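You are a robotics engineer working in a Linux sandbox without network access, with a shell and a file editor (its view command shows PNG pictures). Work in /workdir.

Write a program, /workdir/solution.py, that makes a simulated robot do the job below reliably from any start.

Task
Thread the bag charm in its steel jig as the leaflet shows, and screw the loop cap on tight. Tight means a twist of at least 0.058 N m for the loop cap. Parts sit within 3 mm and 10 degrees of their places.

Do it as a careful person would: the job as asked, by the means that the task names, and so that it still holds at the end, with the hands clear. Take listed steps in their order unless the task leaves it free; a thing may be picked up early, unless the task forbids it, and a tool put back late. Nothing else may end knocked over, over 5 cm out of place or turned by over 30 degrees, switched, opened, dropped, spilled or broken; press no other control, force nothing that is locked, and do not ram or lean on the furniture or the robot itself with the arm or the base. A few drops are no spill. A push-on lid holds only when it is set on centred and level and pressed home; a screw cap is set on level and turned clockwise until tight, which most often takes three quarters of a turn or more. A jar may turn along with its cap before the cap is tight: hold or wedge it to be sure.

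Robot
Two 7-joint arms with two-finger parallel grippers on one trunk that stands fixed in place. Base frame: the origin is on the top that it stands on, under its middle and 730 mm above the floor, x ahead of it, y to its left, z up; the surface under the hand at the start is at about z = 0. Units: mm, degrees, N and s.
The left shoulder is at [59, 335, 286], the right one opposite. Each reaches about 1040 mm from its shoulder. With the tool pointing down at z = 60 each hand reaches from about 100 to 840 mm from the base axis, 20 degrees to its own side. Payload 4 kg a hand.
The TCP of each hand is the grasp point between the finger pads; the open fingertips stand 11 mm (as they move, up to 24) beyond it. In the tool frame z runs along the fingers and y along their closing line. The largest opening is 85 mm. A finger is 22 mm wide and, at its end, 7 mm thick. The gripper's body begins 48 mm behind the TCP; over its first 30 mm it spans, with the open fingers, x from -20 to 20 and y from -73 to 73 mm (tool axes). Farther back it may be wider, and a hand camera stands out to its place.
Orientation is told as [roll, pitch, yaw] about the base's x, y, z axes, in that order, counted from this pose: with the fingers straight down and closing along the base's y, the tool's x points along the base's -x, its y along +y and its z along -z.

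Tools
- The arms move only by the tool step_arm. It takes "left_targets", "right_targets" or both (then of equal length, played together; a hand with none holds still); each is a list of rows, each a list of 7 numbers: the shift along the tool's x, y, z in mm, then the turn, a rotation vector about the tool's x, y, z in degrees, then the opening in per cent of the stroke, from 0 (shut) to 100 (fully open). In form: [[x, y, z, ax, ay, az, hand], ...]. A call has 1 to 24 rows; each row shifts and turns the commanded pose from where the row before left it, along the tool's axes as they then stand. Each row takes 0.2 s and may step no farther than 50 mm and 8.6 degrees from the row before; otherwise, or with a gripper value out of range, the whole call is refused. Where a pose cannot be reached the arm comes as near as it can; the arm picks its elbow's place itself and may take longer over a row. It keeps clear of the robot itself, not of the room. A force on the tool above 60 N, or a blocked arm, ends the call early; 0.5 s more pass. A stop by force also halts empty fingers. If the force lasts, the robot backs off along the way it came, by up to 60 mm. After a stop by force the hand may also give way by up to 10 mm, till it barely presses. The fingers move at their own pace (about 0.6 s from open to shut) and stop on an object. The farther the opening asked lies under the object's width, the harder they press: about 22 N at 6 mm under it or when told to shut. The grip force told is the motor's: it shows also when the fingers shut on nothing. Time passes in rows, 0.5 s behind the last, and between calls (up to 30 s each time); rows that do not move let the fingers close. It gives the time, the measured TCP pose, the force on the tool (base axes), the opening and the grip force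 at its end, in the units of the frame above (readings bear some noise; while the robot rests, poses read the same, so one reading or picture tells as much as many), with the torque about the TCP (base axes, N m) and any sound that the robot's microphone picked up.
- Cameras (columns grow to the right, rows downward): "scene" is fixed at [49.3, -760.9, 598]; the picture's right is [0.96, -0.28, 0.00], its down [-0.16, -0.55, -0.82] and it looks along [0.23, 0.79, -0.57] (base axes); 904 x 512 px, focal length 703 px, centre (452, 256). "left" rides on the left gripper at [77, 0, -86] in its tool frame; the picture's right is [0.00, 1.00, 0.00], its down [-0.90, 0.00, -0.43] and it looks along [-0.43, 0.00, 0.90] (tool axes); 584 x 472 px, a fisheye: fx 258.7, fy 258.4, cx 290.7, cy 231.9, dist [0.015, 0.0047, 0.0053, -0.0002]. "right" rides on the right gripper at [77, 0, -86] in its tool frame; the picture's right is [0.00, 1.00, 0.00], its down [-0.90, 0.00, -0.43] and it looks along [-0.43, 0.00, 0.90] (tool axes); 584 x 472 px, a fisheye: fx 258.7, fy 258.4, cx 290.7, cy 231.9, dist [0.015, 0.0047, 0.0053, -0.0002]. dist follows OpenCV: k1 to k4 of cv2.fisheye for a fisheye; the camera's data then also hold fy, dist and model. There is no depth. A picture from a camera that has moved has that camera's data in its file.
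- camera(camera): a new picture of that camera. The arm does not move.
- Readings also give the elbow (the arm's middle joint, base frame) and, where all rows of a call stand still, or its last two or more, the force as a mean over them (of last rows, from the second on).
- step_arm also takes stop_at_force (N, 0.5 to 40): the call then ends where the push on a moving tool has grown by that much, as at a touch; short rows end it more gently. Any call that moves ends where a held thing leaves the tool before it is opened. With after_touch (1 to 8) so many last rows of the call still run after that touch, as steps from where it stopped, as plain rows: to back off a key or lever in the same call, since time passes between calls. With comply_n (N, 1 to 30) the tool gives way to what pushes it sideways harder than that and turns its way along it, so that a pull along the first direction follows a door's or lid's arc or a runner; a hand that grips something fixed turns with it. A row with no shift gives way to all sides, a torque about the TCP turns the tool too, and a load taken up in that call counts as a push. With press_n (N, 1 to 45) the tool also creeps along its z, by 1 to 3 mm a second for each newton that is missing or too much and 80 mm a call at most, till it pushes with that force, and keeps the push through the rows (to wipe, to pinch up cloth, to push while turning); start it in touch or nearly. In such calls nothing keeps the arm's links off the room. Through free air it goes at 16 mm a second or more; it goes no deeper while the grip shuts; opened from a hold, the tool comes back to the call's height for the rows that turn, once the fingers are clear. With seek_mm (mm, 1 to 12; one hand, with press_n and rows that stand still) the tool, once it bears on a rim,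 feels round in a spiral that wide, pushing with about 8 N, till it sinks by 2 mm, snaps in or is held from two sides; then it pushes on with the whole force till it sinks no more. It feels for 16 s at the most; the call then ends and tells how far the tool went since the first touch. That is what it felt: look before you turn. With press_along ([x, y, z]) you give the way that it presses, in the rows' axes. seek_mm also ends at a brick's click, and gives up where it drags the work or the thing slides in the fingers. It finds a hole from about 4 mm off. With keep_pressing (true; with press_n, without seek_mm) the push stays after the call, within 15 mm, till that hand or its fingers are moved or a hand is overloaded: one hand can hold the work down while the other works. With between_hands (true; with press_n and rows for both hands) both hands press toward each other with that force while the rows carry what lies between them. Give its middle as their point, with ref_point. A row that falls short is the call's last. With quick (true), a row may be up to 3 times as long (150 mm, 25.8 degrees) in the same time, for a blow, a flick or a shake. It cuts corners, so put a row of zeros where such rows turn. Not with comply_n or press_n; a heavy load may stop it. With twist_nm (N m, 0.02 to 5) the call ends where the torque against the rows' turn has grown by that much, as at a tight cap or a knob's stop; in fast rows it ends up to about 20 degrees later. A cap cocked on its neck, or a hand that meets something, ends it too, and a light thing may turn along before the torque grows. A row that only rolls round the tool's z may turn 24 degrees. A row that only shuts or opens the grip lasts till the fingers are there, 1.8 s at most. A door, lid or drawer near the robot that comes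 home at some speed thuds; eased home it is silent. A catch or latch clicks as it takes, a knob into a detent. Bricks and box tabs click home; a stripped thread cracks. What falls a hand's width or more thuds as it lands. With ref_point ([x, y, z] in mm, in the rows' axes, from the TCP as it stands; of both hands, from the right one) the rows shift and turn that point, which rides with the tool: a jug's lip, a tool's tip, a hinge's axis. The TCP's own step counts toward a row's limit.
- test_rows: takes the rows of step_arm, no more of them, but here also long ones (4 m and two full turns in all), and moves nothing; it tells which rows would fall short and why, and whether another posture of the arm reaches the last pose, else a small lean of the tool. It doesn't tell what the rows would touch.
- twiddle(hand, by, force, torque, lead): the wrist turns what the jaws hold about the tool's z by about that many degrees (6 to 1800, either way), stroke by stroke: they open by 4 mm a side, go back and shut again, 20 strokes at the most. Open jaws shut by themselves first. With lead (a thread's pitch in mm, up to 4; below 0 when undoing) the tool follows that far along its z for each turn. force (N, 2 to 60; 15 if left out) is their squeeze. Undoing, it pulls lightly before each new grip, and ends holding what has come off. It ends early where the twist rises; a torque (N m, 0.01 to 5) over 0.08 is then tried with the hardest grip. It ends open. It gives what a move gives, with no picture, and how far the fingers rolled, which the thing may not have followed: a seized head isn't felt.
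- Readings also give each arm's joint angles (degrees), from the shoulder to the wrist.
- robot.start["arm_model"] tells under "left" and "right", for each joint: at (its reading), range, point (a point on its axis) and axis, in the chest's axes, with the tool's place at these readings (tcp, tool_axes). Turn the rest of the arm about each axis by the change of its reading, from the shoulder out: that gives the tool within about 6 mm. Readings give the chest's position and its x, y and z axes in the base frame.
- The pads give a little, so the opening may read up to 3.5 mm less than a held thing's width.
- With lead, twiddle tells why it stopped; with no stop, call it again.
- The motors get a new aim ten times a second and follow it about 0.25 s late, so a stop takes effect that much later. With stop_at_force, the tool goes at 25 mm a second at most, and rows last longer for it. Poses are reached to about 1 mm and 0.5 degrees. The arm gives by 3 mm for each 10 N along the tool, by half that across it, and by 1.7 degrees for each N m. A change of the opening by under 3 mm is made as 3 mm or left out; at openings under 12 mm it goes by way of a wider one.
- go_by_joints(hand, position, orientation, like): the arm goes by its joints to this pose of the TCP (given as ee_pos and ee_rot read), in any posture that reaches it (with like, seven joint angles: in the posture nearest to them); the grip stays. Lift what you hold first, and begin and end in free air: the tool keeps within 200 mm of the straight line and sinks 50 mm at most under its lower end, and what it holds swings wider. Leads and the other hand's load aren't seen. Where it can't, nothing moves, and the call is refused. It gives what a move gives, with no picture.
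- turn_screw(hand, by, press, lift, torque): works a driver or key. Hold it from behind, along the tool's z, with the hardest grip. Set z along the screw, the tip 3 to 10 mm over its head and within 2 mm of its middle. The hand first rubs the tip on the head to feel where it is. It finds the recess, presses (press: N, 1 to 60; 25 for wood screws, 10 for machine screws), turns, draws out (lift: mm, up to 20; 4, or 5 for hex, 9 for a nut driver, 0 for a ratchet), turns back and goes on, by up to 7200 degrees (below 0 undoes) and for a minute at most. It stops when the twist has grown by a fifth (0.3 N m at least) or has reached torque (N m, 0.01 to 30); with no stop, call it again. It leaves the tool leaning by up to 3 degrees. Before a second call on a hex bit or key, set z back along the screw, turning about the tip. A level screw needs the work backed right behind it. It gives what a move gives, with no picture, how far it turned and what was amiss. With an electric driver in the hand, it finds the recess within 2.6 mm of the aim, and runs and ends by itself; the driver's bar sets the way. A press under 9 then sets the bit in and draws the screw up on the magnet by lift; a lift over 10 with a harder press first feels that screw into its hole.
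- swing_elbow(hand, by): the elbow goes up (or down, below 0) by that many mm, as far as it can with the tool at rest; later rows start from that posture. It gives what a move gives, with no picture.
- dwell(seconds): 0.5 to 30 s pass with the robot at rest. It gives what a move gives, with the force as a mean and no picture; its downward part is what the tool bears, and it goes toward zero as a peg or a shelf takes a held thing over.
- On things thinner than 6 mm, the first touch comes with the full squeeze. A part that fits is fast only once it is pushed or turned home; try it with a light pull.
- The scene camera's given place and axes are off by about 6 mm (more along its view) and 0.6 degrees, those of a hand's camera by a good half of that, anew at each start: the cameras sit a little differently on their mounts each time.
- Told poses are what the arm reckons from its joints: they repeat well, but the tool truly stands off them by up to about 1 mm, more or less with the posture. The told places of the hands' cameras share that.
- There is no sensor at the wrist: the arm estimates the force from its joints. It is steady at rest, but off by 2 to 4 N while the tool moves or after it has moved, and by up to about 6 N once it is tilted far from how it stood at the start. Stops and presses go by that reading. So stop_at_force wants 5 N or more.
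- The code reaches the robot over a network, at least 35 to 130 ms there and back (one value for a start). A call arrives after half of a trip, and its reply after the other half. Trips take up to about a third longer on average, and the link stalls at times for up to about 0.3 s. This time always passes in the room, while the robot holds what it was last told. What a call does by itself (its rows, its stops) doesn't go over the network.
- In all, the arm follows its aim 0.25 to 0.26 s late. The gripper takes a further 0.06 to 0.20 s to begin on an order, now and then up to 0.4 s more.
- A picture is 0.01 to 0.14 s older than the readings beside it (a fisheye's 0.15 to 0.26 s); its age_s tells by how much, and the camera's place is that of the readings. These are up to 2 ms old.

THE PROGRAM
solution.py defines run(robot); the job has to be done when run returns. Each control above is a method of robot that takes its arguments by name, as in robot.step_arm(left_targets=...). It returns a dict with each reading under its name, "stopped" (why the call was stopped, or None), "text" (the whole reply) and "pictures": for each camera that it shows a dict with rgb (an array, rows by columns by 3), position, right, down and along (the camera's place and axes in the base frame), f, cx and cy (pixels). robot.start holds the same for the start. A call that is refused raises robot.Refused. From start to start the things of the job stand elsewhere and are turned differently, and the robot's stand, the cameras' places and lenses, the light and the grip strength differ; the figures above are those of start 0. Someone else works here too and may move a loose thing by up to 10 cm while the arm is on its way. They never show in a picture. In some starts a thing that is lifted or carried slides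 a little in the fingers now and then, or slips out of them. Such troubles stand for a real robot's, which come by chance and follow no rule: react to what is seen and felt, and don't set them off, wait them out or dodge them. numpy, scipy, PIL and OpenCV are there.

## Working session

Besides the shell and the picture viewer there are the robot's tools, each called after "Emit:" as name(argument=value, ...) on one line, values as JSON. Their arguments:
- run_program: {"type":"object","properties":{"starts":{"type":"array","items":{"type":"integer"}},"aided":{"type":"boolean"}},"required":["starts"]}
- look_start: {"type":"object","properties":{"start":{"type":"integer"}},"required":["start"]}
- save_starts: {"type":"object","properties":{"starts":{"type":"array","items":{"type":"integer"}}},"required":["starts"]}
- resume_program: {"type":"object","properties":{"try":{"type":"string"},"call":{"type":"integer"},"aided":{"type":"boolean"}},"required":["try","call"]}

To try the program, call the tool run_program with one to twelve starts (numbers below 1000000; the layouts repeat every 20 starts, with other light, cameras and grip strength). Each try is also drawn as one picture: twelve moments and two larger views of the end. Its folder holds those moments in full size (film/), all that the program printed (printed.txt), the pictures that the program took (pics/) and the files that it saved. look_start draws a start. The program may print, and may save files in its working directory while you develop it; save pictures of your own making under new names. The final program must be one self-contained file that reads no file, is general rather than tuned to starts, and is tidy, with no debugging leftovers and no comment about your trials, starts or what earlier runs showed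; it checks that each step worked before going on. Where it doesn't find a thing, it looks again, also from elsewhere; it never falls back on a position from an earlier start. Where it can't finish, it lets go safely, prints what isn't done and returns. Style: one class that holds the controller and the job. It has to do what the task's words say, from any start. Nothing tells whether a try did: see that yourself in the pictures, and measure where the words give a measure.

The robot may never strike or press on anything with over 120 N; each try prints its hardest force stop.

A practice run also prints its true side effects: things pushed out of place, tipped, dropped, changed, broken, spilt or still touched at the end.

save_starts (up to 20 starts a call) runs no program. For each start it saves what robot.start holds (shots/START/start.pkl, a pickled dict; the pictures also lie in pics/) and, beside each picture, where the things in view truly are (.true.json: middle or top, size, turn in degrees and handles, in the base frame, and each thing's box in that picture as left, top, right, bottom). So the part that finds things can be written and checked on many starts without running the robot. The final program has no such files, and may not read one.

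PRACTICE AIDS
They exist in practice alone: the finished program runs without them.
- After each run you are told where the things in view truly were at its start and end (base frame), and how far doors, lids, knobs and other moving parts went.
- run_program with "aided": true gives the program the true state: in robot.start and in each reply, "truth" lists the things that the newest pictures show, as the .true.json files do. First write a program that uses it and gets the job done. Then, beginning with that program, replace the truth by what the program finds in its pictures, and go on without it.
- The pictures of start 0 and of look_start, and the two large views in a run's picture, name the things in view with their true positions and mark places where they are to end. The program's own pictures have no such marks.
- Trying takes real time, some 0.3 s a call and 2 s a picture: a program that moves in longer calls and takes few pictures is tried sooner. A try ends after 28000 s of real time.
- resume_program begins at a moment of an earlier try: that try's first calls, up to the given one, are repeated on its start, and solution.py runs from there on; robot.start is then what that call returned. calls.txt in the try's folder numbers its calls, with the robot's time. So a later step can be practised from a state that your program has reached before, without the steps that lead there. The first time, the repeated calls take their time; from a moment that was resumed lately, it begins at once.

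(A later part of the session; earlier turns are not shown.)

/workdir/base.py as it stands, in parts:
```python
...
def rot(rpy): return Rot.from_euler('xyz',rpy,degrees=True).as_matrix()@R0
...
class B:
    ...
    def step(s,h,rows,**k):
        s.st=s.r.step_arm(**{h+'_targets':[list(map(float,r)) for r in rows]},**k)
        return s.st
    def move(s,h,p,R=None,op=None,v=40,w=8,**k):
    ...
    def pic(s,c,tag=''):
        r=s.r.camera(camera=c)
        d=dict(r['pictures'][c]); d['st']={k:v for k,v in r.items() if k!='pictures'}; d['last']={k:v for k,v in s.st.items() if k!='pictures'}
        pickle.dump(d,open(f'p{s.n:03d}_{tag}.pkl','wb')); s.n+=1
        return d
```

Emit:
run_program(starts=[0])

```text
start 0: the program ran to its end; ended at 22 s after 26 calls; force stops 0; side effects: none; picture: runs/003_start0/film.png
truly, at the start (base frame, mm): charm bar middle [428.0, 116.0, 72.0], turned -90.0 degrees; wooden bead middle [361.0, -302.0, 8.0], turned -68.0 degrees; aluminium cube middle [227.0, 44.0, 7.0], turned -106.0 degrees; copper cube middle [184.0, 20.0, 7.0], turned -119.0 degrees; brass cube middle [168.0, -154.0, 7.0], turned -13.0 degrees; pink bead middle [413.0, 10.0, 14.0], turned -158.0 degrees; teal bead middle [202.0, -85.0, 8.0], turned -151.0 degrees; loop cap middle [294.0, 60.0, 16.0], turned 34.0 degrees; leaflet middle [618.0, -32.0, 133.0], turned -91.0 degrees; white bead middle [356.0, -164.0, 14.0], turned -90.0 degrees; blue cloth middle [451.0, -468.0, 16.0], its own corners [[498.0, -569.0, 5.0], [446.0, -472.0, 1.0], [360.0, -358.0, 1.0], [518.0, -488.0, 1.0]], 26% lying open; black work board middle [356.0, -9.0, 12.0], turned -90.0 degrees; beading jig middle [336.0, -9.0, 23.0], turned -90.0 degrees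; purple bead middle [294.0, -104.0, 17.0], turned -90.0 degrees
truly, at the end (base frame, mm): charm bar middle [428.0, 116.0, 72.0], turned -90.0 degrees; wooden bead middle [361.0, -302.0, 8.0], turned -68.0 degrees; aluminium cube middle [227.0, 44.0, 7.0], turned -106.0 degrees; copper cube middle [184.0, 20.0, 7.0], turned -119.0 degrees; brass cube middle [168.0, -154.0, 7.0], turned -13.0 degrees; pink bead middle [413.0, 10.0, 14.0], turned -158.0 degrees; teal bead middle [202.0, -85.0, 8.0], turned -151.0 degrees; loop cap middle [294.0, 60.0, 16.0], turned 34.0 degrees; leaflet middle [618.0, -32.0, 133.0], turned -91.0 degrees; black work board middle [356.0, -9.0, 12.0], turned -90.0 degrees; beading jig middle [336.0, -9.0, 23.0], turned -90.0 degrees; white bead middle [356.0, -164.0, 14.0], turned -90.0 degrees; purple bead middle [294.0, -104.0, 17.0], turned -90.0 degrees
 30.4, 80.8, 145.5]
right_elbow: [260.2, -449.1, 637.1]
left joints allow a turn about the tool's z of: [50.0, -360.0]
chest position: [0.0, -0.1, 285.7]
chest axes: [[1.0, 0.0, 0.0], [0.0, 1.0, 0.0], [0.0, 0.0, 1.0]]
move right [ 400. -200.  300.] [0. 0. 0.] -> [399.4, -200.8, 300.1] [0.0, -0.2, 0.0] [0.2, -1.1, -0.1] 85.3 [-31.2, 20.7, -70.2, 97.2, 20.2, 76.3, 137.4] None 3.5 []
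move right [ 613.8 -190.   246.4] [  0. -45.   0.] -> [613.7, -189.4, 245.2] [0.1, -44.8, 0.1] [0.4, -3.3, 0.2] 85.3 [5.3, 20.9, -22.2, 114.3, 84.5, 23.8, 82.5] None 5.7 []
move right [613.8 -85.  246.4] [  0. -45.   0.] -> [613.6, -85.1, 246.3] [-0.1, -45.0, -0.2] [0.5, -2.7, 0.7] 85.3 [18.1, 27.2, -25.5, 104.8, 78.4, 37.6, 81.3] None 7.0 []
move right [613.8  20.  246.4] [  0. -45.   0.] -> [614.0, 20.0, 246.1] [-0.2, -44.9, 0.3] [-0.6, -2.8, 0.7] 85.3 [29.2, 35.3, -27.0, 91.1, 73.9, 48.6, 83.4] None 8.6 []
move right [613.8 125.  246.4] [  0. -45.   0.] -> [615.3, 124.0, 248.1] [0.2, -45.4, -0.1] [-0.1, -3.0, -0.3] 85.3 [39.6, 44.7, -26.9, 73.0, 70.9, 58.2, 87.7] None 10.6 []
move right [575.5  60.  170.5] [  0. -45.   0.] -> [574.0, 60.8, 170.1] [0.3, -44.8, -0.2] [0.6, -1.9, 0.0] 85.3 [38.1, 42.0, -23.4, 94.8, 82.4, 49.2, 66.4] None 12.6 []
move right [575.5  20.  170.5] [  0. -45.   0.] -> [575.8, 20.2, 170.8] [-0.1, -45.0, 0.1] [0.2, -0.8, 0.5] 85.3 [35.0, 38.9, -22.3, 101.1, 85.7, 45.8, 63.5] None 13.6 []
move right [575.5 -85.  170.5] [  0. -45.   0.] -> [573.4, -85.6, 170.6] [0.0, -45.0, 0.0] [1.7, -1.4, -0.5] 85.3 [25.6, 31.5, -19.2, 116.0, 98.8, 36.6, 53.7] None 14.9 []
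move right [ 575.5 -190.   170.5] [  0. -45.   0.] -> [576.5, -189.2, 171.0] [-0.1, -44.9, 0.1] [1.1, -1.7, -0.4] 85.3 [11.3, 26.8, -18.2, 125.7, 119.0, 29.0, 43.3] None 16.1 []
move right [ 537.1 -190.    94.7] [  0. -45.   0.] -> [537.2, -190.8, 94.5] [-0.2, -45.0, 0.0] [0.8, -3.4, 0.1] 85.3 [10.5, 39.4, -24.1, 134.8, 134.9, 47.6, 23.7] None 18.1 []
move right [537.1 -85.   94.7] [  0. -45.   0.] -> [536.5, -84.6, 94.5] [-0.1, -45.0, 0.0] [1.5, -3.9, 0.5] 85.3 [26.0, 41.9, -24.3, 123.3, 115.2, 48.1, 32.3] None 19.4 []
move right [537.1  20.   94.7] [  0. -45.   0.] -> [537.7, 20.2, 95.0] [-0.1, -45.0, 0.0] [0.0, -2.7, -0.4] 85.3 [36.8, 46.7, -25.0, 108.0, 99.4, 50.9, 44.3] None 20.6 []
move right [537.1  40.   94.7] [  0. -45.   0.] -> [537.0, 39.5, 94.6] [0.0, -45.0, -0.1] [1.2, -2.8, 0.2] 85.3 [38.5, 47.9, -25.2, 105.0, 97.3, 51.8, 46.2] None 21.5 []
{'stopped': None, 'text': 'taken', 'taken': ''}
```

```bash
cd /workdir; ls runs/003_start0 runs/003_start0/*/ | head -70; head -30 runs/003_start0/printed.txt | cut -c1-200; cat > cam.py <<'E'
import numpy as np, cv2, pickle, glob
def axes(d): return np.array([d['right'],d['down'],d['along']])
def project(d,P):
    P=np.asarray(P,float); Q=(P-np.array(d['position']))@axes(d).T
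    if d.get('model')=='fisheye':
        r=np.hypot(Q[...,0],Q[...,1])+1e-12; th=np.arctan2(r,Q[...,2]); k=d['dist']
        td=th*(1+k[0]*th**2+k[1]*th**4+k[2]*th**6+k[3]*th**8)
        return np.stack([d['cx']+d['f']*td*Q[...,0]/r,d['cy']+d['fy']*td*Q[...,1]/r],-1)
    return np.stack([d['cx']+d['f']*Q[...,0]/Q[...,2],d['cy']+d['f']*Q[...,1]/Q[...,2]],-1)
def warp(d,P):
    uv=project(d,P).astype(np.float32)
    return cv2.remap(np.asarray(d['rgb'])[...,::-1].copy(),uv[...,0],uv[...,1],cv2.INTER_CUBIC)
def load(run,pat='*'):
    return [pickle.load(open(f,'rb')) for f in sorted(glob.glob(f'/workdir/runs/{run}*/p{pat}.pkl'))]
def tile(ims,n):
    h=max(i.shape[0] for i in ims); w=max(i.shape[1] for i in ims)
    out=np.zeros((h*((len(ims)+n-1)//n),w*n,3),np.uint8)
    for k,i in enumerate(ims): out[k//n*h:k//n*h+i.shape[0],k%n*w:k%n*w+i.shape[1]]=i
    return out
E
python3 -c "
from cam import *
ds=load('003')
up=np.array([134,0,265.])/297
ims=[]
o=np.array([522,0,0.])
for d in ds:
    c=np.array(d['position']); t=(c-o)@up; 
    a,b=np.meshgrid(np.linspace(65,-65,480),np.linspace(55,-55,406))
    P=o+up*(t+b[...,None])+np.array([0,1,0])*(c[1]+a[...,None])
    ims.append(warp(d,P))
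ims=ims[3::-1]+ims[4:8]+ims[11:7:-1]
cv2.imwrite('v/a.png',tile(ims,4))
"
```

```text
runs/003_start0:
calls.txt
film
film.png
p000_leaf.pkl
p001_leaf.pkl
p002_leaf.pkl
p003_leaf.pkl
p004_leaf.pkl
p005_leaf.pkl
p006_leaf.pkl
p007_leaf.pkl
p008_leaf.pkl
p009_leaf.pkl
p010_leaf.pkl
p011_leaf.pkl
pics
printed.txt
solution.py

runs/003_start0/film/:
00_0s.png
01_0s.png
02_6s.png
03_6s.png
04_6s.png
05_13s.png
06_13s.png
07_18s.png
08_18s.png
09_18s.png
10_22s.png
11_22s.png

runs/003_start0/pics/:
000_left.json
000_left.png
000_right.json
000_right.png
000_scene.json
000_scene.png
005_right.json
005_right.png
007_right.json
007_right.png
009_right.json
009_right.png
011_right.json
011_right.png
014_right.json
014_right.png
016_right.json
016_right.png
018_right.json
018_right.png
020_right.json
020_right.png
023_right.json
023_right.png
025_right.json
025_right.png
027_right.json
027_right.png
029_right.json
029_right.png
move left [400. 400. 300.] [ 0.1 -0.1  0. ] -> [399.6, 399.7, 299.8] [0.0, -0.2, 0.0] [-0.4, 0.1, -1.9] 85.3 [-64.9, 15.4, -66.1, 99.8, 14.6, 74.1, 175.5] None 1.9 []
time_s: 1.9
left_ee_pos: [399.6, 399.7, 299.8]
left_ee_rot: [0.0, -0.2, 0.0]
left_ft_force: [-0.4, 0.1, -1.9]
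left_ft_torque: [-0.15, -0.16, 0.03]
left_finger_gap: 85.3
left_grasp_force: 0.1
left_joint angles: [-64.9, 15.4, -66.1, 99.8, 14.6, 74.1, 175.5]
left_elbow: [97.0, 429.9, 693.0]
right_ee_pos: [513.1, -267.4, 280.3]
right_ee_rot: [0.0, 0.0, 0.0]
right_ft_force: [0.1, 0.2, 0.1]
right_ft_torque: [-0.04, -0.04, 0.01]
right_finger_gap: 85.3
right_grasp_force: 0.1
right_joint angles: [-28.6, 34.3, -62.5, 83.1, 30.4, 80.8, 145.5]
right_elbow: [260.2, -449.1, 637.1]
left joints allow a turn about the tool's z of: [50.0, -360.0]
chest position: [0.0, -0.1, 285.7]
chest axes: [[1.0, 0.0, 0.0], [0.0, 1.0, 0.0], [0.0, 0.0, 1.0]]
move right [ 400. -200.  300.] [0. 0. 0.] -> [399.4, -200.8, 300.1] [0.0, -0.2, 0.0] [0.2, -1.1, -0.1] 85.3 [-31.2, 20.7, -70.2, 97.2, 20.2, 76.3, 137.4] None 3.5 []
move right [ 613.8 -190.   246.4] [  0. -45.   0.] -> [613.7, -189.4, 245.2] [0.1, -44.8, 0.1] [0.4, -3.3, 0.2] 85.3 [5.3, 20.9, -22.2, 114.3, 84.5, 23.8, 82.5] None 5.7 []
move right [613.8 -85.  246.4] [  0. -45.   0.] -> [613.6, -85.1, 246.3] [-0.1, -45.0, -0.2] [0.5, -2.7, 0.7] 85.3 [18.1, 27.2, -25.5, 104.8, 78.4, 37.6, 81.3] None 7.0 []
move right [613.8  20.  246.4] [  0. -45.   0.] -> [614.0, 20.0, 246.1] [-0.2, -44.9, 0.3] [-0.6, -2.8, 0.7] 85.3 [29.2, 35.3, -27.0, 91.1, 73.9, 48.6, 83.4] None 8.6 []
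move right [613.8 125.  246.4] [  0. -45.   0.] -> [615.3, 124.0, 248.1] [0.2, -45.4, -0.1] [-0.1, -3.0, -0.3] 85.3 [39.6, 44.7, -26.9, 73.0, 70.9, 58.2, 87.7] None 10.6 []
move right [575.5  60.  170.5] [  0. -45.   0.] -> [574.0, 60.8, 170.1] [0.3, -44.8, -0.2] [0.6, -1.9, 0.0] 85.3 [38.1, 42.0, -23.4, 94.8, 82.4, 49.2, 66.4] None 12.6 []
move right [575.5  20.  170.5] [  0. -45.   0.] -> [575.8, 20.2, 170.8] [-0.1, -45.0, 0.1] [0.2, -0.8, 0.5] 85.3 [35.0, 38.9, -22.3, 101.1, 85.7, 45.8, 63.5] None 13.6 []
move right [575.5 -85.  170.5] [  0. -45.   0.] -> [573.4, -85.6, 170.6] [0.0, -45.0, 0.0] [1.7, -1.4, -0.5] 85.3 [25.6, 31.5, -19.2, 116.0, 98.8, 36.6, 53.7] None 14.9 []
move right [ 575.5 -190.   170.5] [  0. -45.   0.] -> [576.5, -189.2, 171.0] [-0.1, -44.9, 0.1] [1.1, -1.7, -0.4] 85.3 [11.3, 26.8, -18.2, 125.7, 119.0, 29.0, 43.3] None 16.1 []
```

View /workdir/v/a.png

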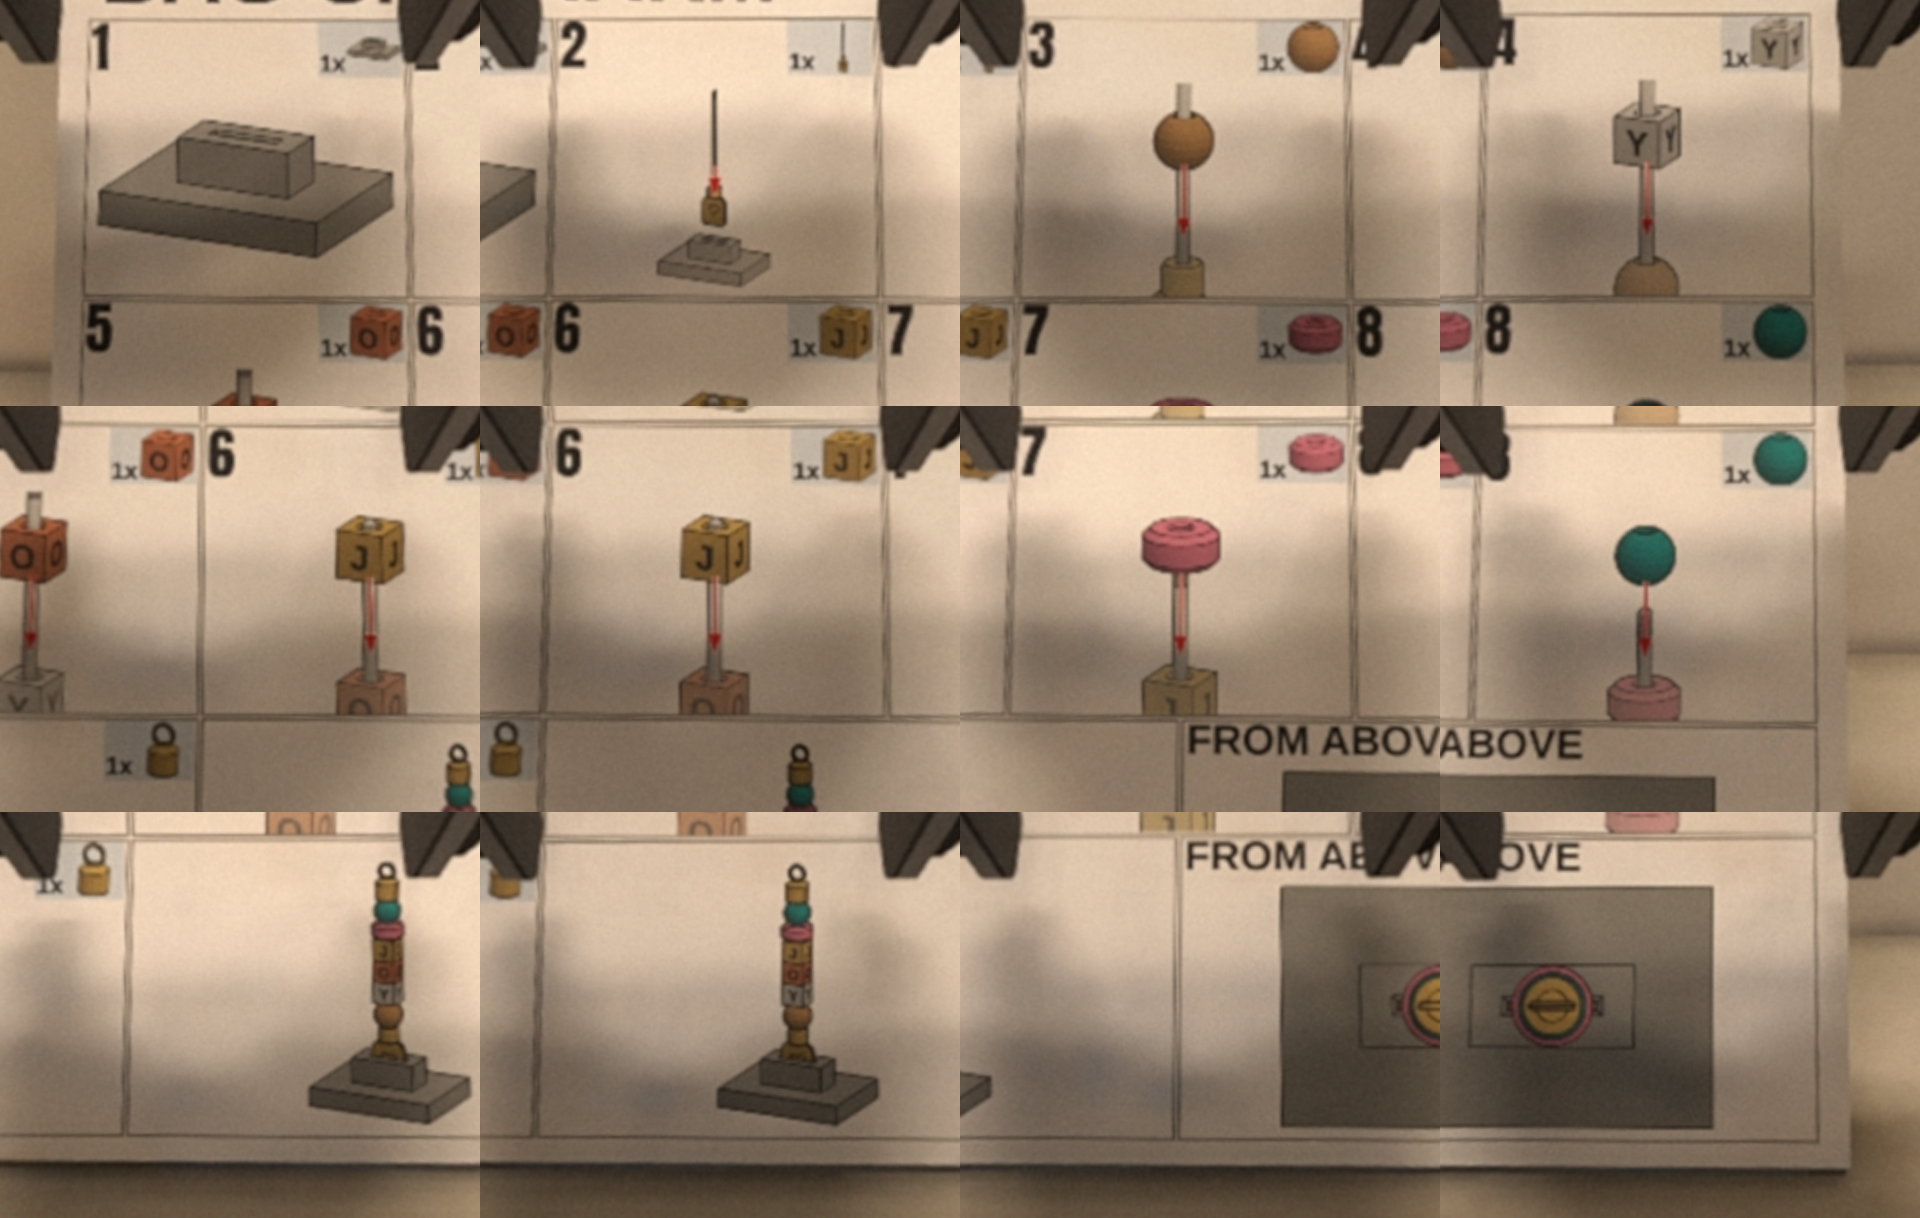

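```bash
cd /workdir; cat base.py > solution.py; cat >> solution.py <<'E'
def run(robot):
    b=B(robot)
    h='right'
    b.move('left',[400,400,300])
    b.move(h,[400,-200,300])
    def view(q,yaw,pitch,dist,tag,ang=5):
        R=Rot.from_euler('z',yaw,degrees=True).as_matrix()@rot([0,pitch,0])
        a=np.radians(ang)
        p=np.array(q)-R@(np.array([77,0,-86])+dist*np.array([-np.sin(a),0,np.cos(a)]))
        b.move(h,p,R); b.step(h,[[0]*6+[100]]); print('   still',b.st[h+'_ee_pos'],b.st[h+'_ee_rot']); b.pic(h,tag)
    view([300,-100,0],0,0,330,'over',15)
    view([336,-9,37],0,0,130,'jig')
    view([336,-9,37],-45,0,130,'jig')
    view([336,-9,37],-90,0,130,'jig')
    view([336,-9,37],-135,0,130,'jig')
    view([294,60,16],-135,0,130,'cap')
    view([227,44,7],-135,0,125,'cube')
    view([184,20,7],-90,0,125,'cube')
    view([184,20,7],-90,-30,135,'cube',25)
    view([202,-85,7],-45,0,135,'teal',25)
    view([168,-154,7],0,0,145,'cube',25)
    view([361,-302,7],0,0,165,'wood',25)
    b.move(h,[400,-100,200])
    view([413,10,14],0,0,135,'pink',25)
    b.move(h,[428,20,200])
    view([428,116,136],90,0,145,'bar',30)
    view([428,116,116],90,-40,165,'bar',25)
    view([428,116,40],90,-50,165,'bar',25)
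    print(robot.test_rows(right_targets=[[0,0,-100,0,0,0,100],[0,0,0,0,0,170,100],[0,1000,0,0,0,0,100]]))
    for i in range(4):
        b.step(h,[[0.3,0,0,0,0,0,100]]); print('   s',b.st[h+'_ee_pos'],b.st[h+'_ee_rot'],b.st['time_s'])
    b.move(h,[330,-250,150],rot([0,0,0]))
    for o in (100,60,40,17,0):
        b.step(h,[[0]*6+[o]]);print(o,b.st[h+'_ee_pos'],b.st[h+'_finger_gap'],b.st[h+'_grasp_force'],b.st['time_s']); b.pic(h,f'fing{o}')
E
```

```text
(no output)
```

Emit:
run_program(starts=[0], aided=true)

```text
start 0: the program ran to its end; ended at 64 s after 68 calls; force stops 0; side effects: none; picture: runs/004_start0/film.png
truly, at the start (base frame, mm): charm bar middle [428.0, 116.0, 72.0], turned -90.0 degrees; wooden bead middle [361.0, -302.0, 8.0], turned -68.0 degrees; aluminium cube middle [227.0, 44.0, 7.0], turned -106.0 degrees; copper cube middle [184.0, 20.0, 7.0], turned -119.0 degrees; brass cube middle [168.0, -154.0, 7.0], turned -13.0 degrees; pink bead middle [413.0, 10.0, 14.0], turned -158.0 degrees; teal bead middle [202.0, -85.0, 8.0], turned -151.0 degrees; loop cap middle [294.0, 60.0, 16.0], turned 34.0 degrees; leaflet middle [618.0, -32.0, 133.0], turned -91.0 degrees; white bead middle [356.0, -164.0, 14.0], turned -90.0 degrees; blue cloth middle [451.0, -468.0, 16.0], its own corners [[498.0, -569.0, 5.0], [446.0, -472.0, 1.0], [360.0, -358.0, 1.0], [518.0, -488.0, 1.0]], 26% lying open; black work board middle [356.0, -9.0, 12.0], turned -90.0 degrees; beading jig middle [336.0, -9.0, 23.0], turned -90.0 degrees; purple bead middle [294.0, -104.0, 17.0], turned -90.0 degrees
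truly, at the end (base frame, mm): charm bar middle [428.0, 116.0, 72.0], turned -90.0 degrees; wooden bead middle [361.0, -302.0, 8.0], turned -68.0 degrees; aluminium cube middle [227.0, 44.0, 7.0], turned -106.0 degrees; copper cube middle [184.0, 20.0, 7.0], turned -119.0 degrees; brass cube middle [168.0, -154.0, 7.0], turned -13.0 degrees; pink bead middle [413.0, 10.0, 14.0], turned -158.0 degrees; teal bead middle [202.0, -85.0, 8.0], turned -151.0 degrees; loop cap middle [294.0, 60.0, 16.0], turned 34.0 degrees; white bead middle [356.0, -164.0, 14.0], turned -90.0 degrees; purple bead middle [294.0, -104.0, 17.0], turned -90.0 degrees; beading jig middle [336.0, -9.0, 23.0], turned -90.0 degrees; blue cloth middle [451.0, -468.0, 16.0], its own corners [[498.0, -569.0, 5.0], [446.0, -472.0, 1.0], [360.0, -358.0, 1.0], [518.0, -488.0, 1.0]], 26% lying open; black work board middle [356.0, -9.0, 12.0], turned -90.0 degrees; leaflet middle [618.0, -32.0, 133.0], turned -91.0 degrees
nt 7 at its end (1 is at the shoulder); short by 59.0 mm and 1.0 degrees; no clear posture reaches the last pose from here)', 'truth': [{'name': 'charm bar', 'centre': [428.0, 116.0, 72.0], 'size': [22.0, 12.0, 127.0], 'yaw': -90.0, 'tilt': 0, 'foot_top_z': [9.0, 136.0]}, {'name': 'wooden bead', 'centre': [361.0, -302.0, 8.0], 'size': [18.0, 18.0, 16.0], 'yaw': -68.0, 'tilt': 0, 'foot_top_z': [0.0, 16.0]}, {'name': 'aluminium cube', 'centre': [227.0, 44.0, 7.0], 'size': [14.0, 14.0, 14.0], 'yaw': -106.0, 'tilt': 0, 'foot_top_z': [0.0, 14.0]}, {'name': 'copper cube', 'centre': [184.0, 20.0, 7.0], 'size': [14.0, 14.0, 14.0], 'yaw': -119.0, 'tilt': 0, 'foot_top_z': [0.0, 14.0]}, {'name': 'brass cube', 'centre': [168.0, -154.0, 7.0], 'size': [14.0, 14.0, 14.0], 'yaw': -13.0, 'tilt': 0, 'foot_top_z':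 [0.0, 14.0]}, {'name': 'pink bead', 'centre': [413.0, 10.0, 14.0], 'size': [20.0, 20.0, 10.0], 'yaw': -158.0, 'tilt': 0, 'foot_top_z': [9.0, 19.0]}, {'name': 'teal bead', 'centre': [202.0, -85.0, 8.0], 'size': [17.0, 17.0, 15.0], 'yaw': -151.0, 'tilt': 0, 'foot_top_z': [0.0, 15.0]}, {'name': 'loop cap', 'centre': [294.0, 60.0, 16.0], 'size': [16.0, 14.0, 26.0], 'yaw': 34.0, 'tilt': 90, 'foot_top_z': [8.0, 24.0]}, {'name': 'black work board', 'centre': [356.0, -9.0, 12.0], 'size': [380.0, 220.0, 23.0], 'yaw': -90.0, 'tilt': 0, 'foot_top_z': [0.0, 23.0]}, {'name': 'beading jig', 'centre': [336.0, -9.0, 23.0], 'size': [80.0, 60.0, 28.0], 'yaw': -90.0, 'tilt': 0, 'foot_top_z': [9.0, 37.0]}, {'name': 'leaflet', 'centre': [618.0, -32.0, 133.0], 'size': [420.0, 193.0, 265.0], 'yaw': -91.0, 'tilt': 0, 'foot_top_z': [0.0, 265.0]}, {'name': 'purple bead', 'centre': [294.0, -104.0, 17.0], 'size': [17.0, 17.0, 15.0], 'yaw': -90.0, 'tilt': 0, 'foot_top_z': [9.0, 24.0]}, {'name': 'white bead', 'centre': [356.0, -164.0, 14.0], 'size': [20.0, 20.0, 10.0], 'yaw': -90.0, 'tilt': 0, 'foot_top_z': [9.0, 19.0]}], 'pictures': {}}
   s [427.7, 71.8, 86.4] [-0.3, -49.7, 90.1] 53.1
   s [427.7, 71.8, 86.5] [-0.3, -49.7, 90.1] 53.9
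   s [427.6, 71.8, 85.9] [-0.3, -49.7, 90.0] 54.6
   s [427.2, 70.7, 85.5] [-0.3, -49.7, 90.1] 55.4
move right [ 330. -250.  150.] [0. 0. 0.] -> [330.7, -250.2, 149.3] [0.4, -0.2, 0.0] [0.4, 0.2, -0.1] 85.3 [-34.3, 69.5, -110.6, 127.8, 61.7, 92.3, 82.1] None 59.0 []
100 [330.7, -249.9, 149.1] 85.3 0.1 59.8
60 [330.7, -250.0, 149.1] 51.2 0.1 61.0
40 [330.7, -250.0, 149.1] 34.1 0.1 62.0
17 [330.7, -250.0, 149.1] 14.0 0.1 63.1
0 [330.7, -250.0, 149.0] 0.0 17.0 64.1
```

```bash
cd /workdir; grep -v "^{" runs/004_start0/printed.txt | cut -c1-190 | head -42; grep "^{" runs/004_start0/printed.txt | cut -c1-900; python3 -c "
from cam import *
ds=load('004')
ims=[np.asarray(d['rgb'])[...,::-1] for d in ds]
cv2.imwrite('v/a.png',tile([ims[i] for i in (0,1,5,7,8,11,13,14,15)],3))
"
```

```text
move left [400. 400. 300.] [ 0.1 -0.1  0. ] -> [399.5, 399.8, 299.9] [0.0, -0.2, 0.0] [0.2, -0.6, -1.1] 85.3 [-64.8, 15.4, -65.9, 99.8, 14.6, 74.1, 175.6] None 2.0 []
move right [ 400. -200.  300.] [0. 0. 0.] -> [399.3, -200.7, 300.2] [-0.1, -0.3, 0.0] [0.3, -1.6, -0.4] 85.3 [-31.2, 20.6, -70.2, 97.2, 20.2, 76.2, 137.3] None 3.3 []
move right [ 291.6 -100.   232.8] [0. 0. 0.] -> [291.0, -99.6, 233.6] [0.0, -0.1, 0.0] [0.8, -0.8, 1.4] 85.3 [-9.0, 18.9, -67.9, 111.5, 19.8, 62.6, 112.9] None 5.0 []
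   still [291.4, -99.9, 233.6] [0.0, 0.0, 0.0]
move right [401.7  -9.   80.5] [0. 0. 0.] -> [401.5, -8.0, 79.3] [0.1, 0.4, 0.0] [-0.5, -1.7, 0.2] 85.3 [14.9, 47.4, -46.4, 98.4, 41.3, 53.0, 101.7] None 7.8 []
   still [401.6, -8.3, 79.7] [0.2, 0.3, 0.0]
move right [382.4 -55.4  80.5] [  0.   0. -45.] -> [381.7, -55.5, 80.3] [-0.1, 0.0, -45.2] [0.7, -0.6, 0.2] 85.3 [16.5, 38.9, -35.4, 107.9, 31.8, 43.6, 65.1] None 10.4 []
   still [382.4, -55.4, 80.7] [-0.2, 0.0, -45.1]
move right [336.  -74.7  80.5] [  0.   0. -90.] -> [335.3, -75.1, 80.5] [0.3, 0.3, -90.0] [0.2, -1.0, -0.2] 85.3 [25.6, 31.3, -23.2, 117.8, 21.2, 34.4, 26.6] None 13.1 []
   still [335.5, -75.0, 80.3] [0.2, 0.3, -89.8]
move right [289.6 -55.4  80.5] [   0.    0. -135.] -> [290.2, -54.9, 79.7] [0.1, -0.1, -135.2] [2.3, -1.3, -1.1] 85.3 [42.3, 28.4, -10.2, 120.7, 9.3, 31.7, -14.4] None 15.7 []
   still [290.4, -55.0, 79.6] [0.1, -0.1, -135.0]
move right [247.6  13.6  59.5] [   0.    0. -135.] -> [247.1, 14.2, 59.6] [0.2, -0.2, -135.0] [0.8, -3.2, -0.1] 85.3 [55.2, 33.7, -8.6, 115.4, 9.3, 31.8, -25.3] None 17.7 []
   still [247.1, 13.8, 59.2] [0.0, -0.1, -135.0]
move right [180.3  -2.7  45.5] [   0.    0. -135.] -> [179.4, -3.7, 45.3] [0.1, 0.0, -135.0] [1.8, -1.3, 0.7] 85.3 [64.7, 32.3, -6.8, 124.4, 9.3, 23.9, -34.0] None 19.5 []
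   still [180.2, -3.3, 45.2] [0.0, -0.1, -135.0]
move right [184.  -46.1  45.5] [  0.   0. -90.] -> [184.3, -46.0, 45.9] [0.3, 0.1, -89.9] [-1.1, 0.4, 0.2] 85.3 [53.3, 30.9, -17.4, 131.1, 26.3, 21.0, -3.0] None 22.1 []
   still [184.2, -45.7, 45.7] [0.3, 0.0, -90.1]
move right [184.   20.9  48.5] [ -0. -30. -90.] -> [183.4, 21.2, 48.2] [-0.3, -29.9, -89.9] [-0.7, -2.2, 0.7] 85.3 [73.3, 49.8, -4.6, 90.7, 10.3, 69.4, 6.7] None 24.6 []
   still [183.8, 21.0, 48.4] [-0.2, -29.9, -89.9]
move right [216.1 -99.1  43.4] [  0.   0. -45.] -> [215.6, -99.4, 44.1] [0.3, -0.1, -45.0] [-0.3, -0.3, -0.1] 85.3 [42.8, 29.4, -17.1, 136.9, 30.5, 16.8, 47.7] None 27.4 []
   still [215.7, -99.1, 43.8] [0.1, -0.2, -45.2]
move right [ 183.7 -154.    52.4] [0. 0. 0.] -> [189.3, -146.3, 51.0] [-0.2, 0.3, -5.7] [-0.7, -2.0, 0.0] 85.3 [16.9, 35.2, -51.5, 144.6, 67.5, 29.0, 46.8] None 30.6 []
   still [189.1, -146.4, 51.1] [-0.2, 0.3, -5.7]
move right [ 368.3 -302.    70.5] [0. 0. 0.] -> [367.1, -302.0, 71.6] [0.4, 0.0, -0.3] [-0.6, -1.7, -0.8] 85.3 [-39.7, 44.8, -65.7, 129.1, 60.0, 47.4, 112.4] None 34.2 []
   still [366.6, -303.1, 71.2] [0.4, 0.0, -0.4]
move right [ 400. -100.  200.] [ 0.4  0.  -0.4] -> [400.0, -98.9, 199.7] [0.4, 0.0, -0.3] [-0.7, -2.2, 0.0] 85.3 [-10.2, 39.9, -72.1, 101.1, 40.4, 69.7, 106.5] None 38.0 []
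move right [432.9  10.   50.4] [0. 0. 0.] -> [432.6, 9.4, 49.0] [-0.3, -0.2, 0.1] [-1.7, -0.9, 2.8] 85.3 [12.2, 58.4, -55.8, 92.2, 54.7, 60.4, 95.4] None 39.7 []
   still [432.5, 9.1, 49.4] [-0.2, -0.3, 0.1]
move right [428.  20. 200.] [-0.2 -0.3  0.1] -> [429.7, 20.5, 199.7] [-0.2, -0.2, 0.1] [0.1, -1.0, 0.3] 85.3 [11.1, 47.8, -64.3, 81.3, 43.5, 77.7, 103.1] None 42.7 []
move right [428.  120.5 175.6] [ 0.  0. 90.] -> [427.7, 118.1, 176.9] [0.1, 0.0, 88.0] [-1.0, -1.1, 0.1] 85.3 [24.3, 79.5, -108.4, 66.1, 87.4, 110.9, 175.4] None 46.7 []
   still [427.7, 118.1, 176.8] [0.1, 0.0, 88.0]
move right [428.   80.7 169.3] [  0. -40.  90.] -> [428.6, 80.3, 169.6] [-0.1, -40.3, 90.2] [1.0, -0.5, -1.1] 85.3 [-5.3, 96.9, -119.8, 106.6, 94.7, 80.6, 171.5] None 49.3 []
   still [428.4, 80.5, 169.4] [0.0, -40.1, 90.2]
move right [428.   72.   86.4] [  0. -50.  90.] -> [426.7, 71.7, 86.4] [-0.3, -49.9, 90.1] [-0.1, -0.7, 0.3] 85.3 [-17.1, 104.5, -102.7, 114.3, 102.6, 57.5, 175.0] None 51.5 []
   still [427.2, 71.8, 86.7] [-0.3, -49.8, 90.0]
   s [427.7, 71.8, 86.4] [-0.3, -49.7, 90.1] 53.1
   s [427.7, 71.8, 86.5] [-0.3, -49.7, 90.1] 53.9
   s [427.6, 71.8, 85.9] [-0.3, -49.7, 90.0] 54.6
   s [427.2, 70.7, 85.5] [-0.3, -49.7, 90.1] 55.4
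move right [ 330. -250.  150.] [0. 0. 0.] -> [330.7, -250.2, 149.3] [0.4, -0.2, 0.0] [0.4, 0.2, -0.1] 85.3 [-34.3, 69.5, -110.6, 127.8, 61.7, 92.3, 82.1] None 59.0 []
100 [330.7, -249.9, 149.1] 85.3 0.1 59.8
{'stopped': None, 'text': 'right hand would fall short: row 1, 3 (row 1: joint 7 at its end (1 is at the shoulder); short by 59.0 mm and 1.0 degrees; no clear posture reaches the last pose from here)', 'right hand would fall short': 'row 1, 3 (row 1: joint 7 at its end (1 is at the shoulder); short by 59.0 mm and 1.0 degrees; no clear posture reaches the last pose from here)', 'truth': [{'name': 'charm bar', 'centre': [428.0, 116.0, 72.0], 'size': [22.0, 12.0, 127.0], 'yaw': -90.0, 'tilt': 0, 'foot_top_z': [9.0, 136.0]}, {'name': 'wooden bead', 'centre': [361.0, -302.0, 8.0], 'size': [18.0, 18.0, 16.0], 'yaw': -68.0, 'tilt': 0, 'foot_top_z': [0.0, 16.0]}, {'name': 'aluminium cube', 'centre': [227.0, 44.0, 7.0], 'size': [14.0, 14.0, 14.0], 'yaw': -106.0, 'tilt': 0, 'foot_top_z': [0.0, 14.0]}, {'name': 'copper cube', 'centre': [184.0, 20.0, 7.0], 'size': [14.0, 14.0, 14.0], 'yaw': -119.0, 
```

View /workdir/v/a.png

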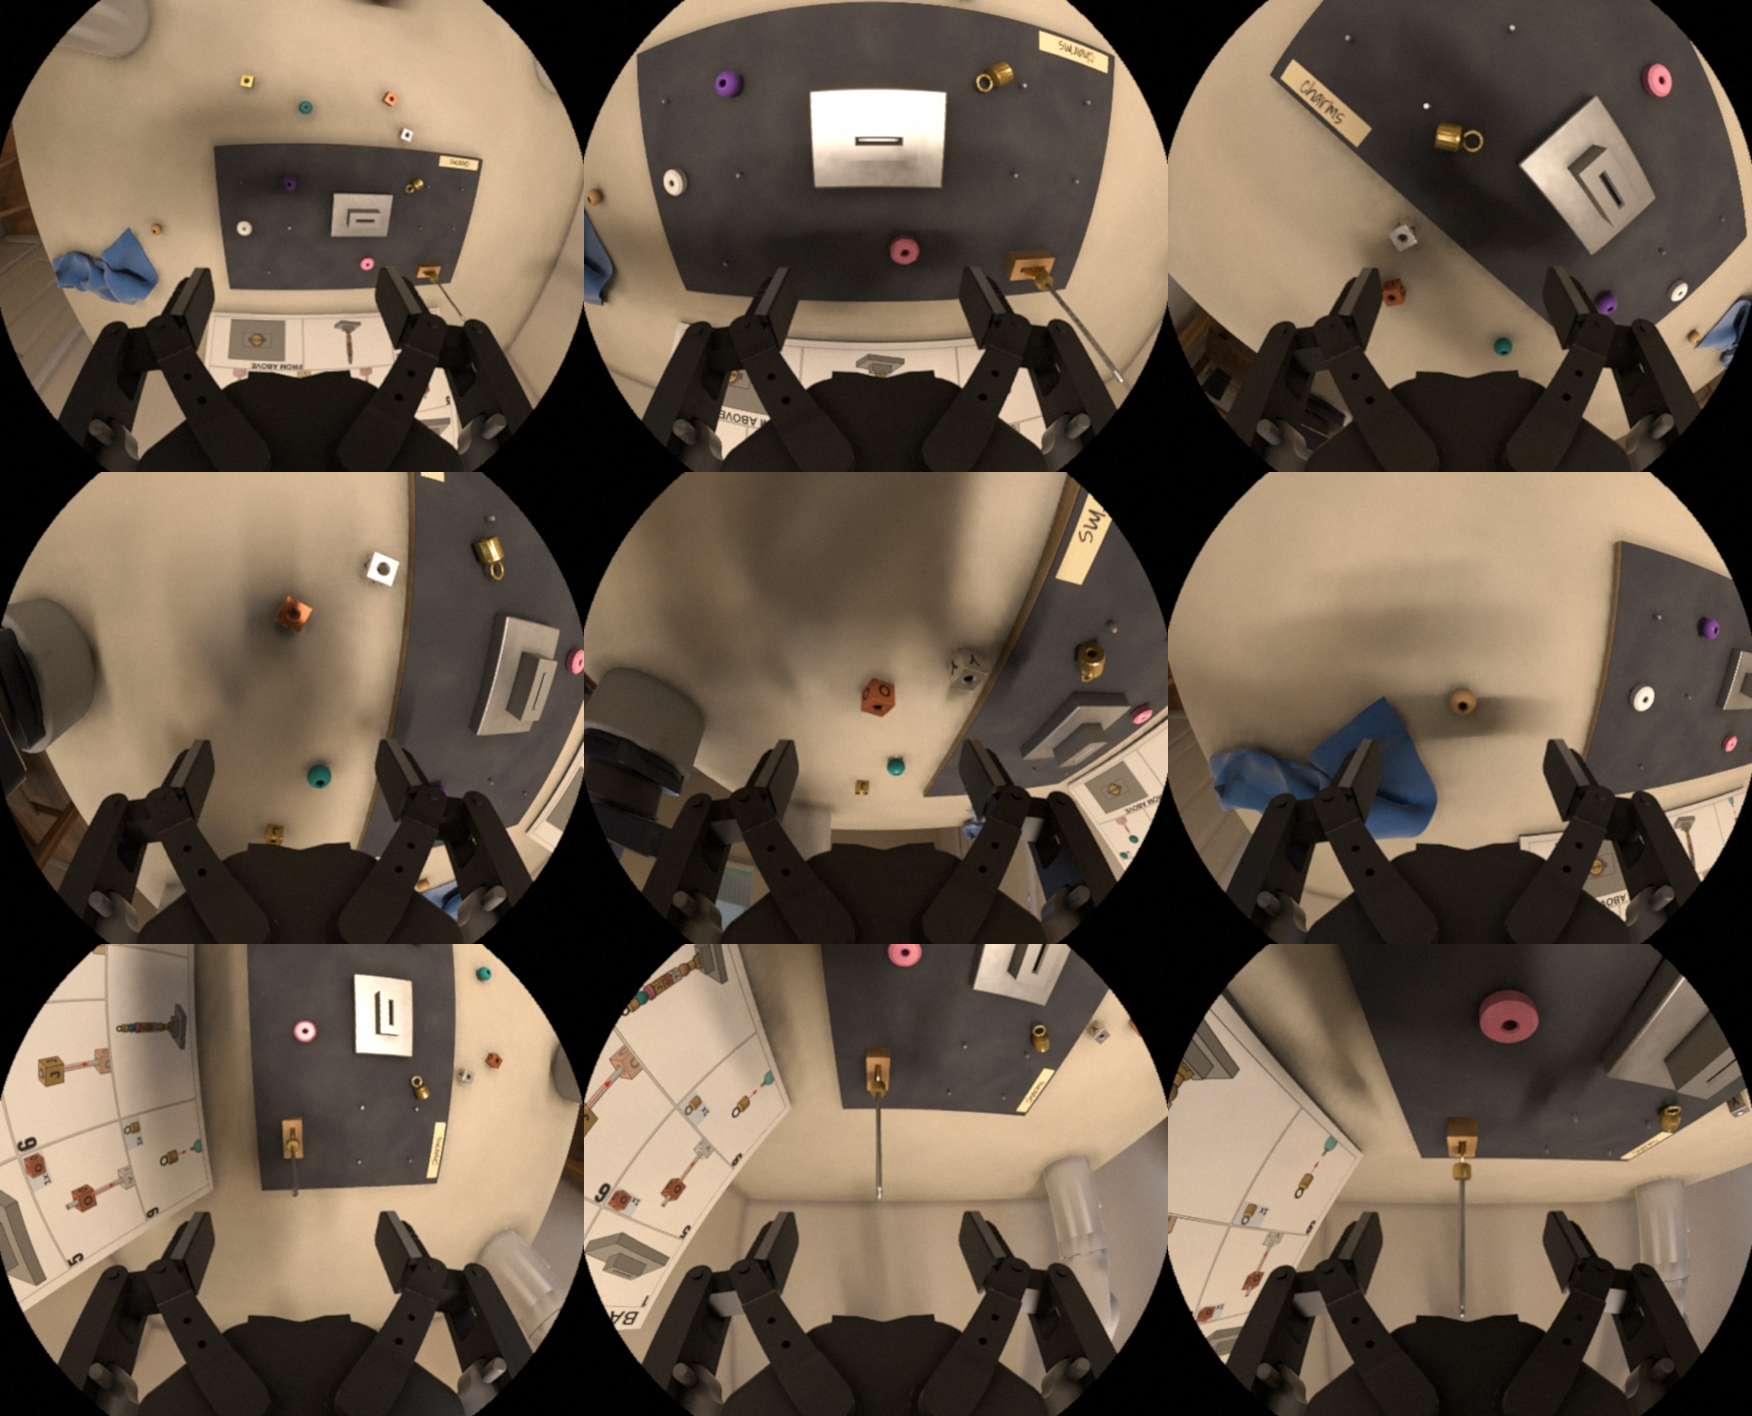

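```bash
cd /workdir; cat >> cam.py <<'E'
def zoom(d,q,half=20,n=400,up=(0,0,1),grid=True):
    q=np.array(q,float); v=q-np.array(d['position']); v/=np.linalg.norm(v)
    up=np.array(up,float)
    if abs(v@up)>0.97: up=np.array([1.,0,0])
    r=np.cross(v,up); r/=np.linalg.norm(r); dn=np.cross(v,r)
    a,b=np.meshgrid(np.linspace(-half,half,n),np.linspace(-half,half,n))
    im=warp(d,q+a[...,None]*r+b[...,None]*dn)
    if grid:
        for k in range(-int(half),int(half)+1):
            x=int(round((k+half)/(2*half)*(n-1))); L=10 if k%5==0 else 4
            im[:L,x]=(0,255,0); im[x,:L]=(0,255,0)
    return im
E
python3 -c "
from cam import *
ds=load('004')
L=[(1,[336,-9,37],25),(2,[336,-9,37],25),(5,[336,-9,37],25),(5,[294,60,16],20),(8,[294,60,16],20),
(7,[227,44,14],15),(8,[227,44,7],15),(8,[184,20,7],15),(10,[168,-154,7],15),(9,[202,-85,8],15),
(11,[361,-302,8],15),(15,[413,10,14],15),(15,[428,116,126],15),(1,[428,116,126],15),(12,[428,116,30],25)]
cv2.imwrite('v/a.png',tile([zoom(ds[i],q,h,360) for i,q,h in L],5))
cv2.imwrite('v/b.png',tile([cv2.resize((255*(np.asarray(d['rgb'])[220:420,140:440,::-1]/255)**0.6).astype(np.uint8),None,fx=2,fy=2,interpolation=cv2.INTER_CUBIC) for d in ds[-5:]],3))
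"
```

```text
(no output)
```

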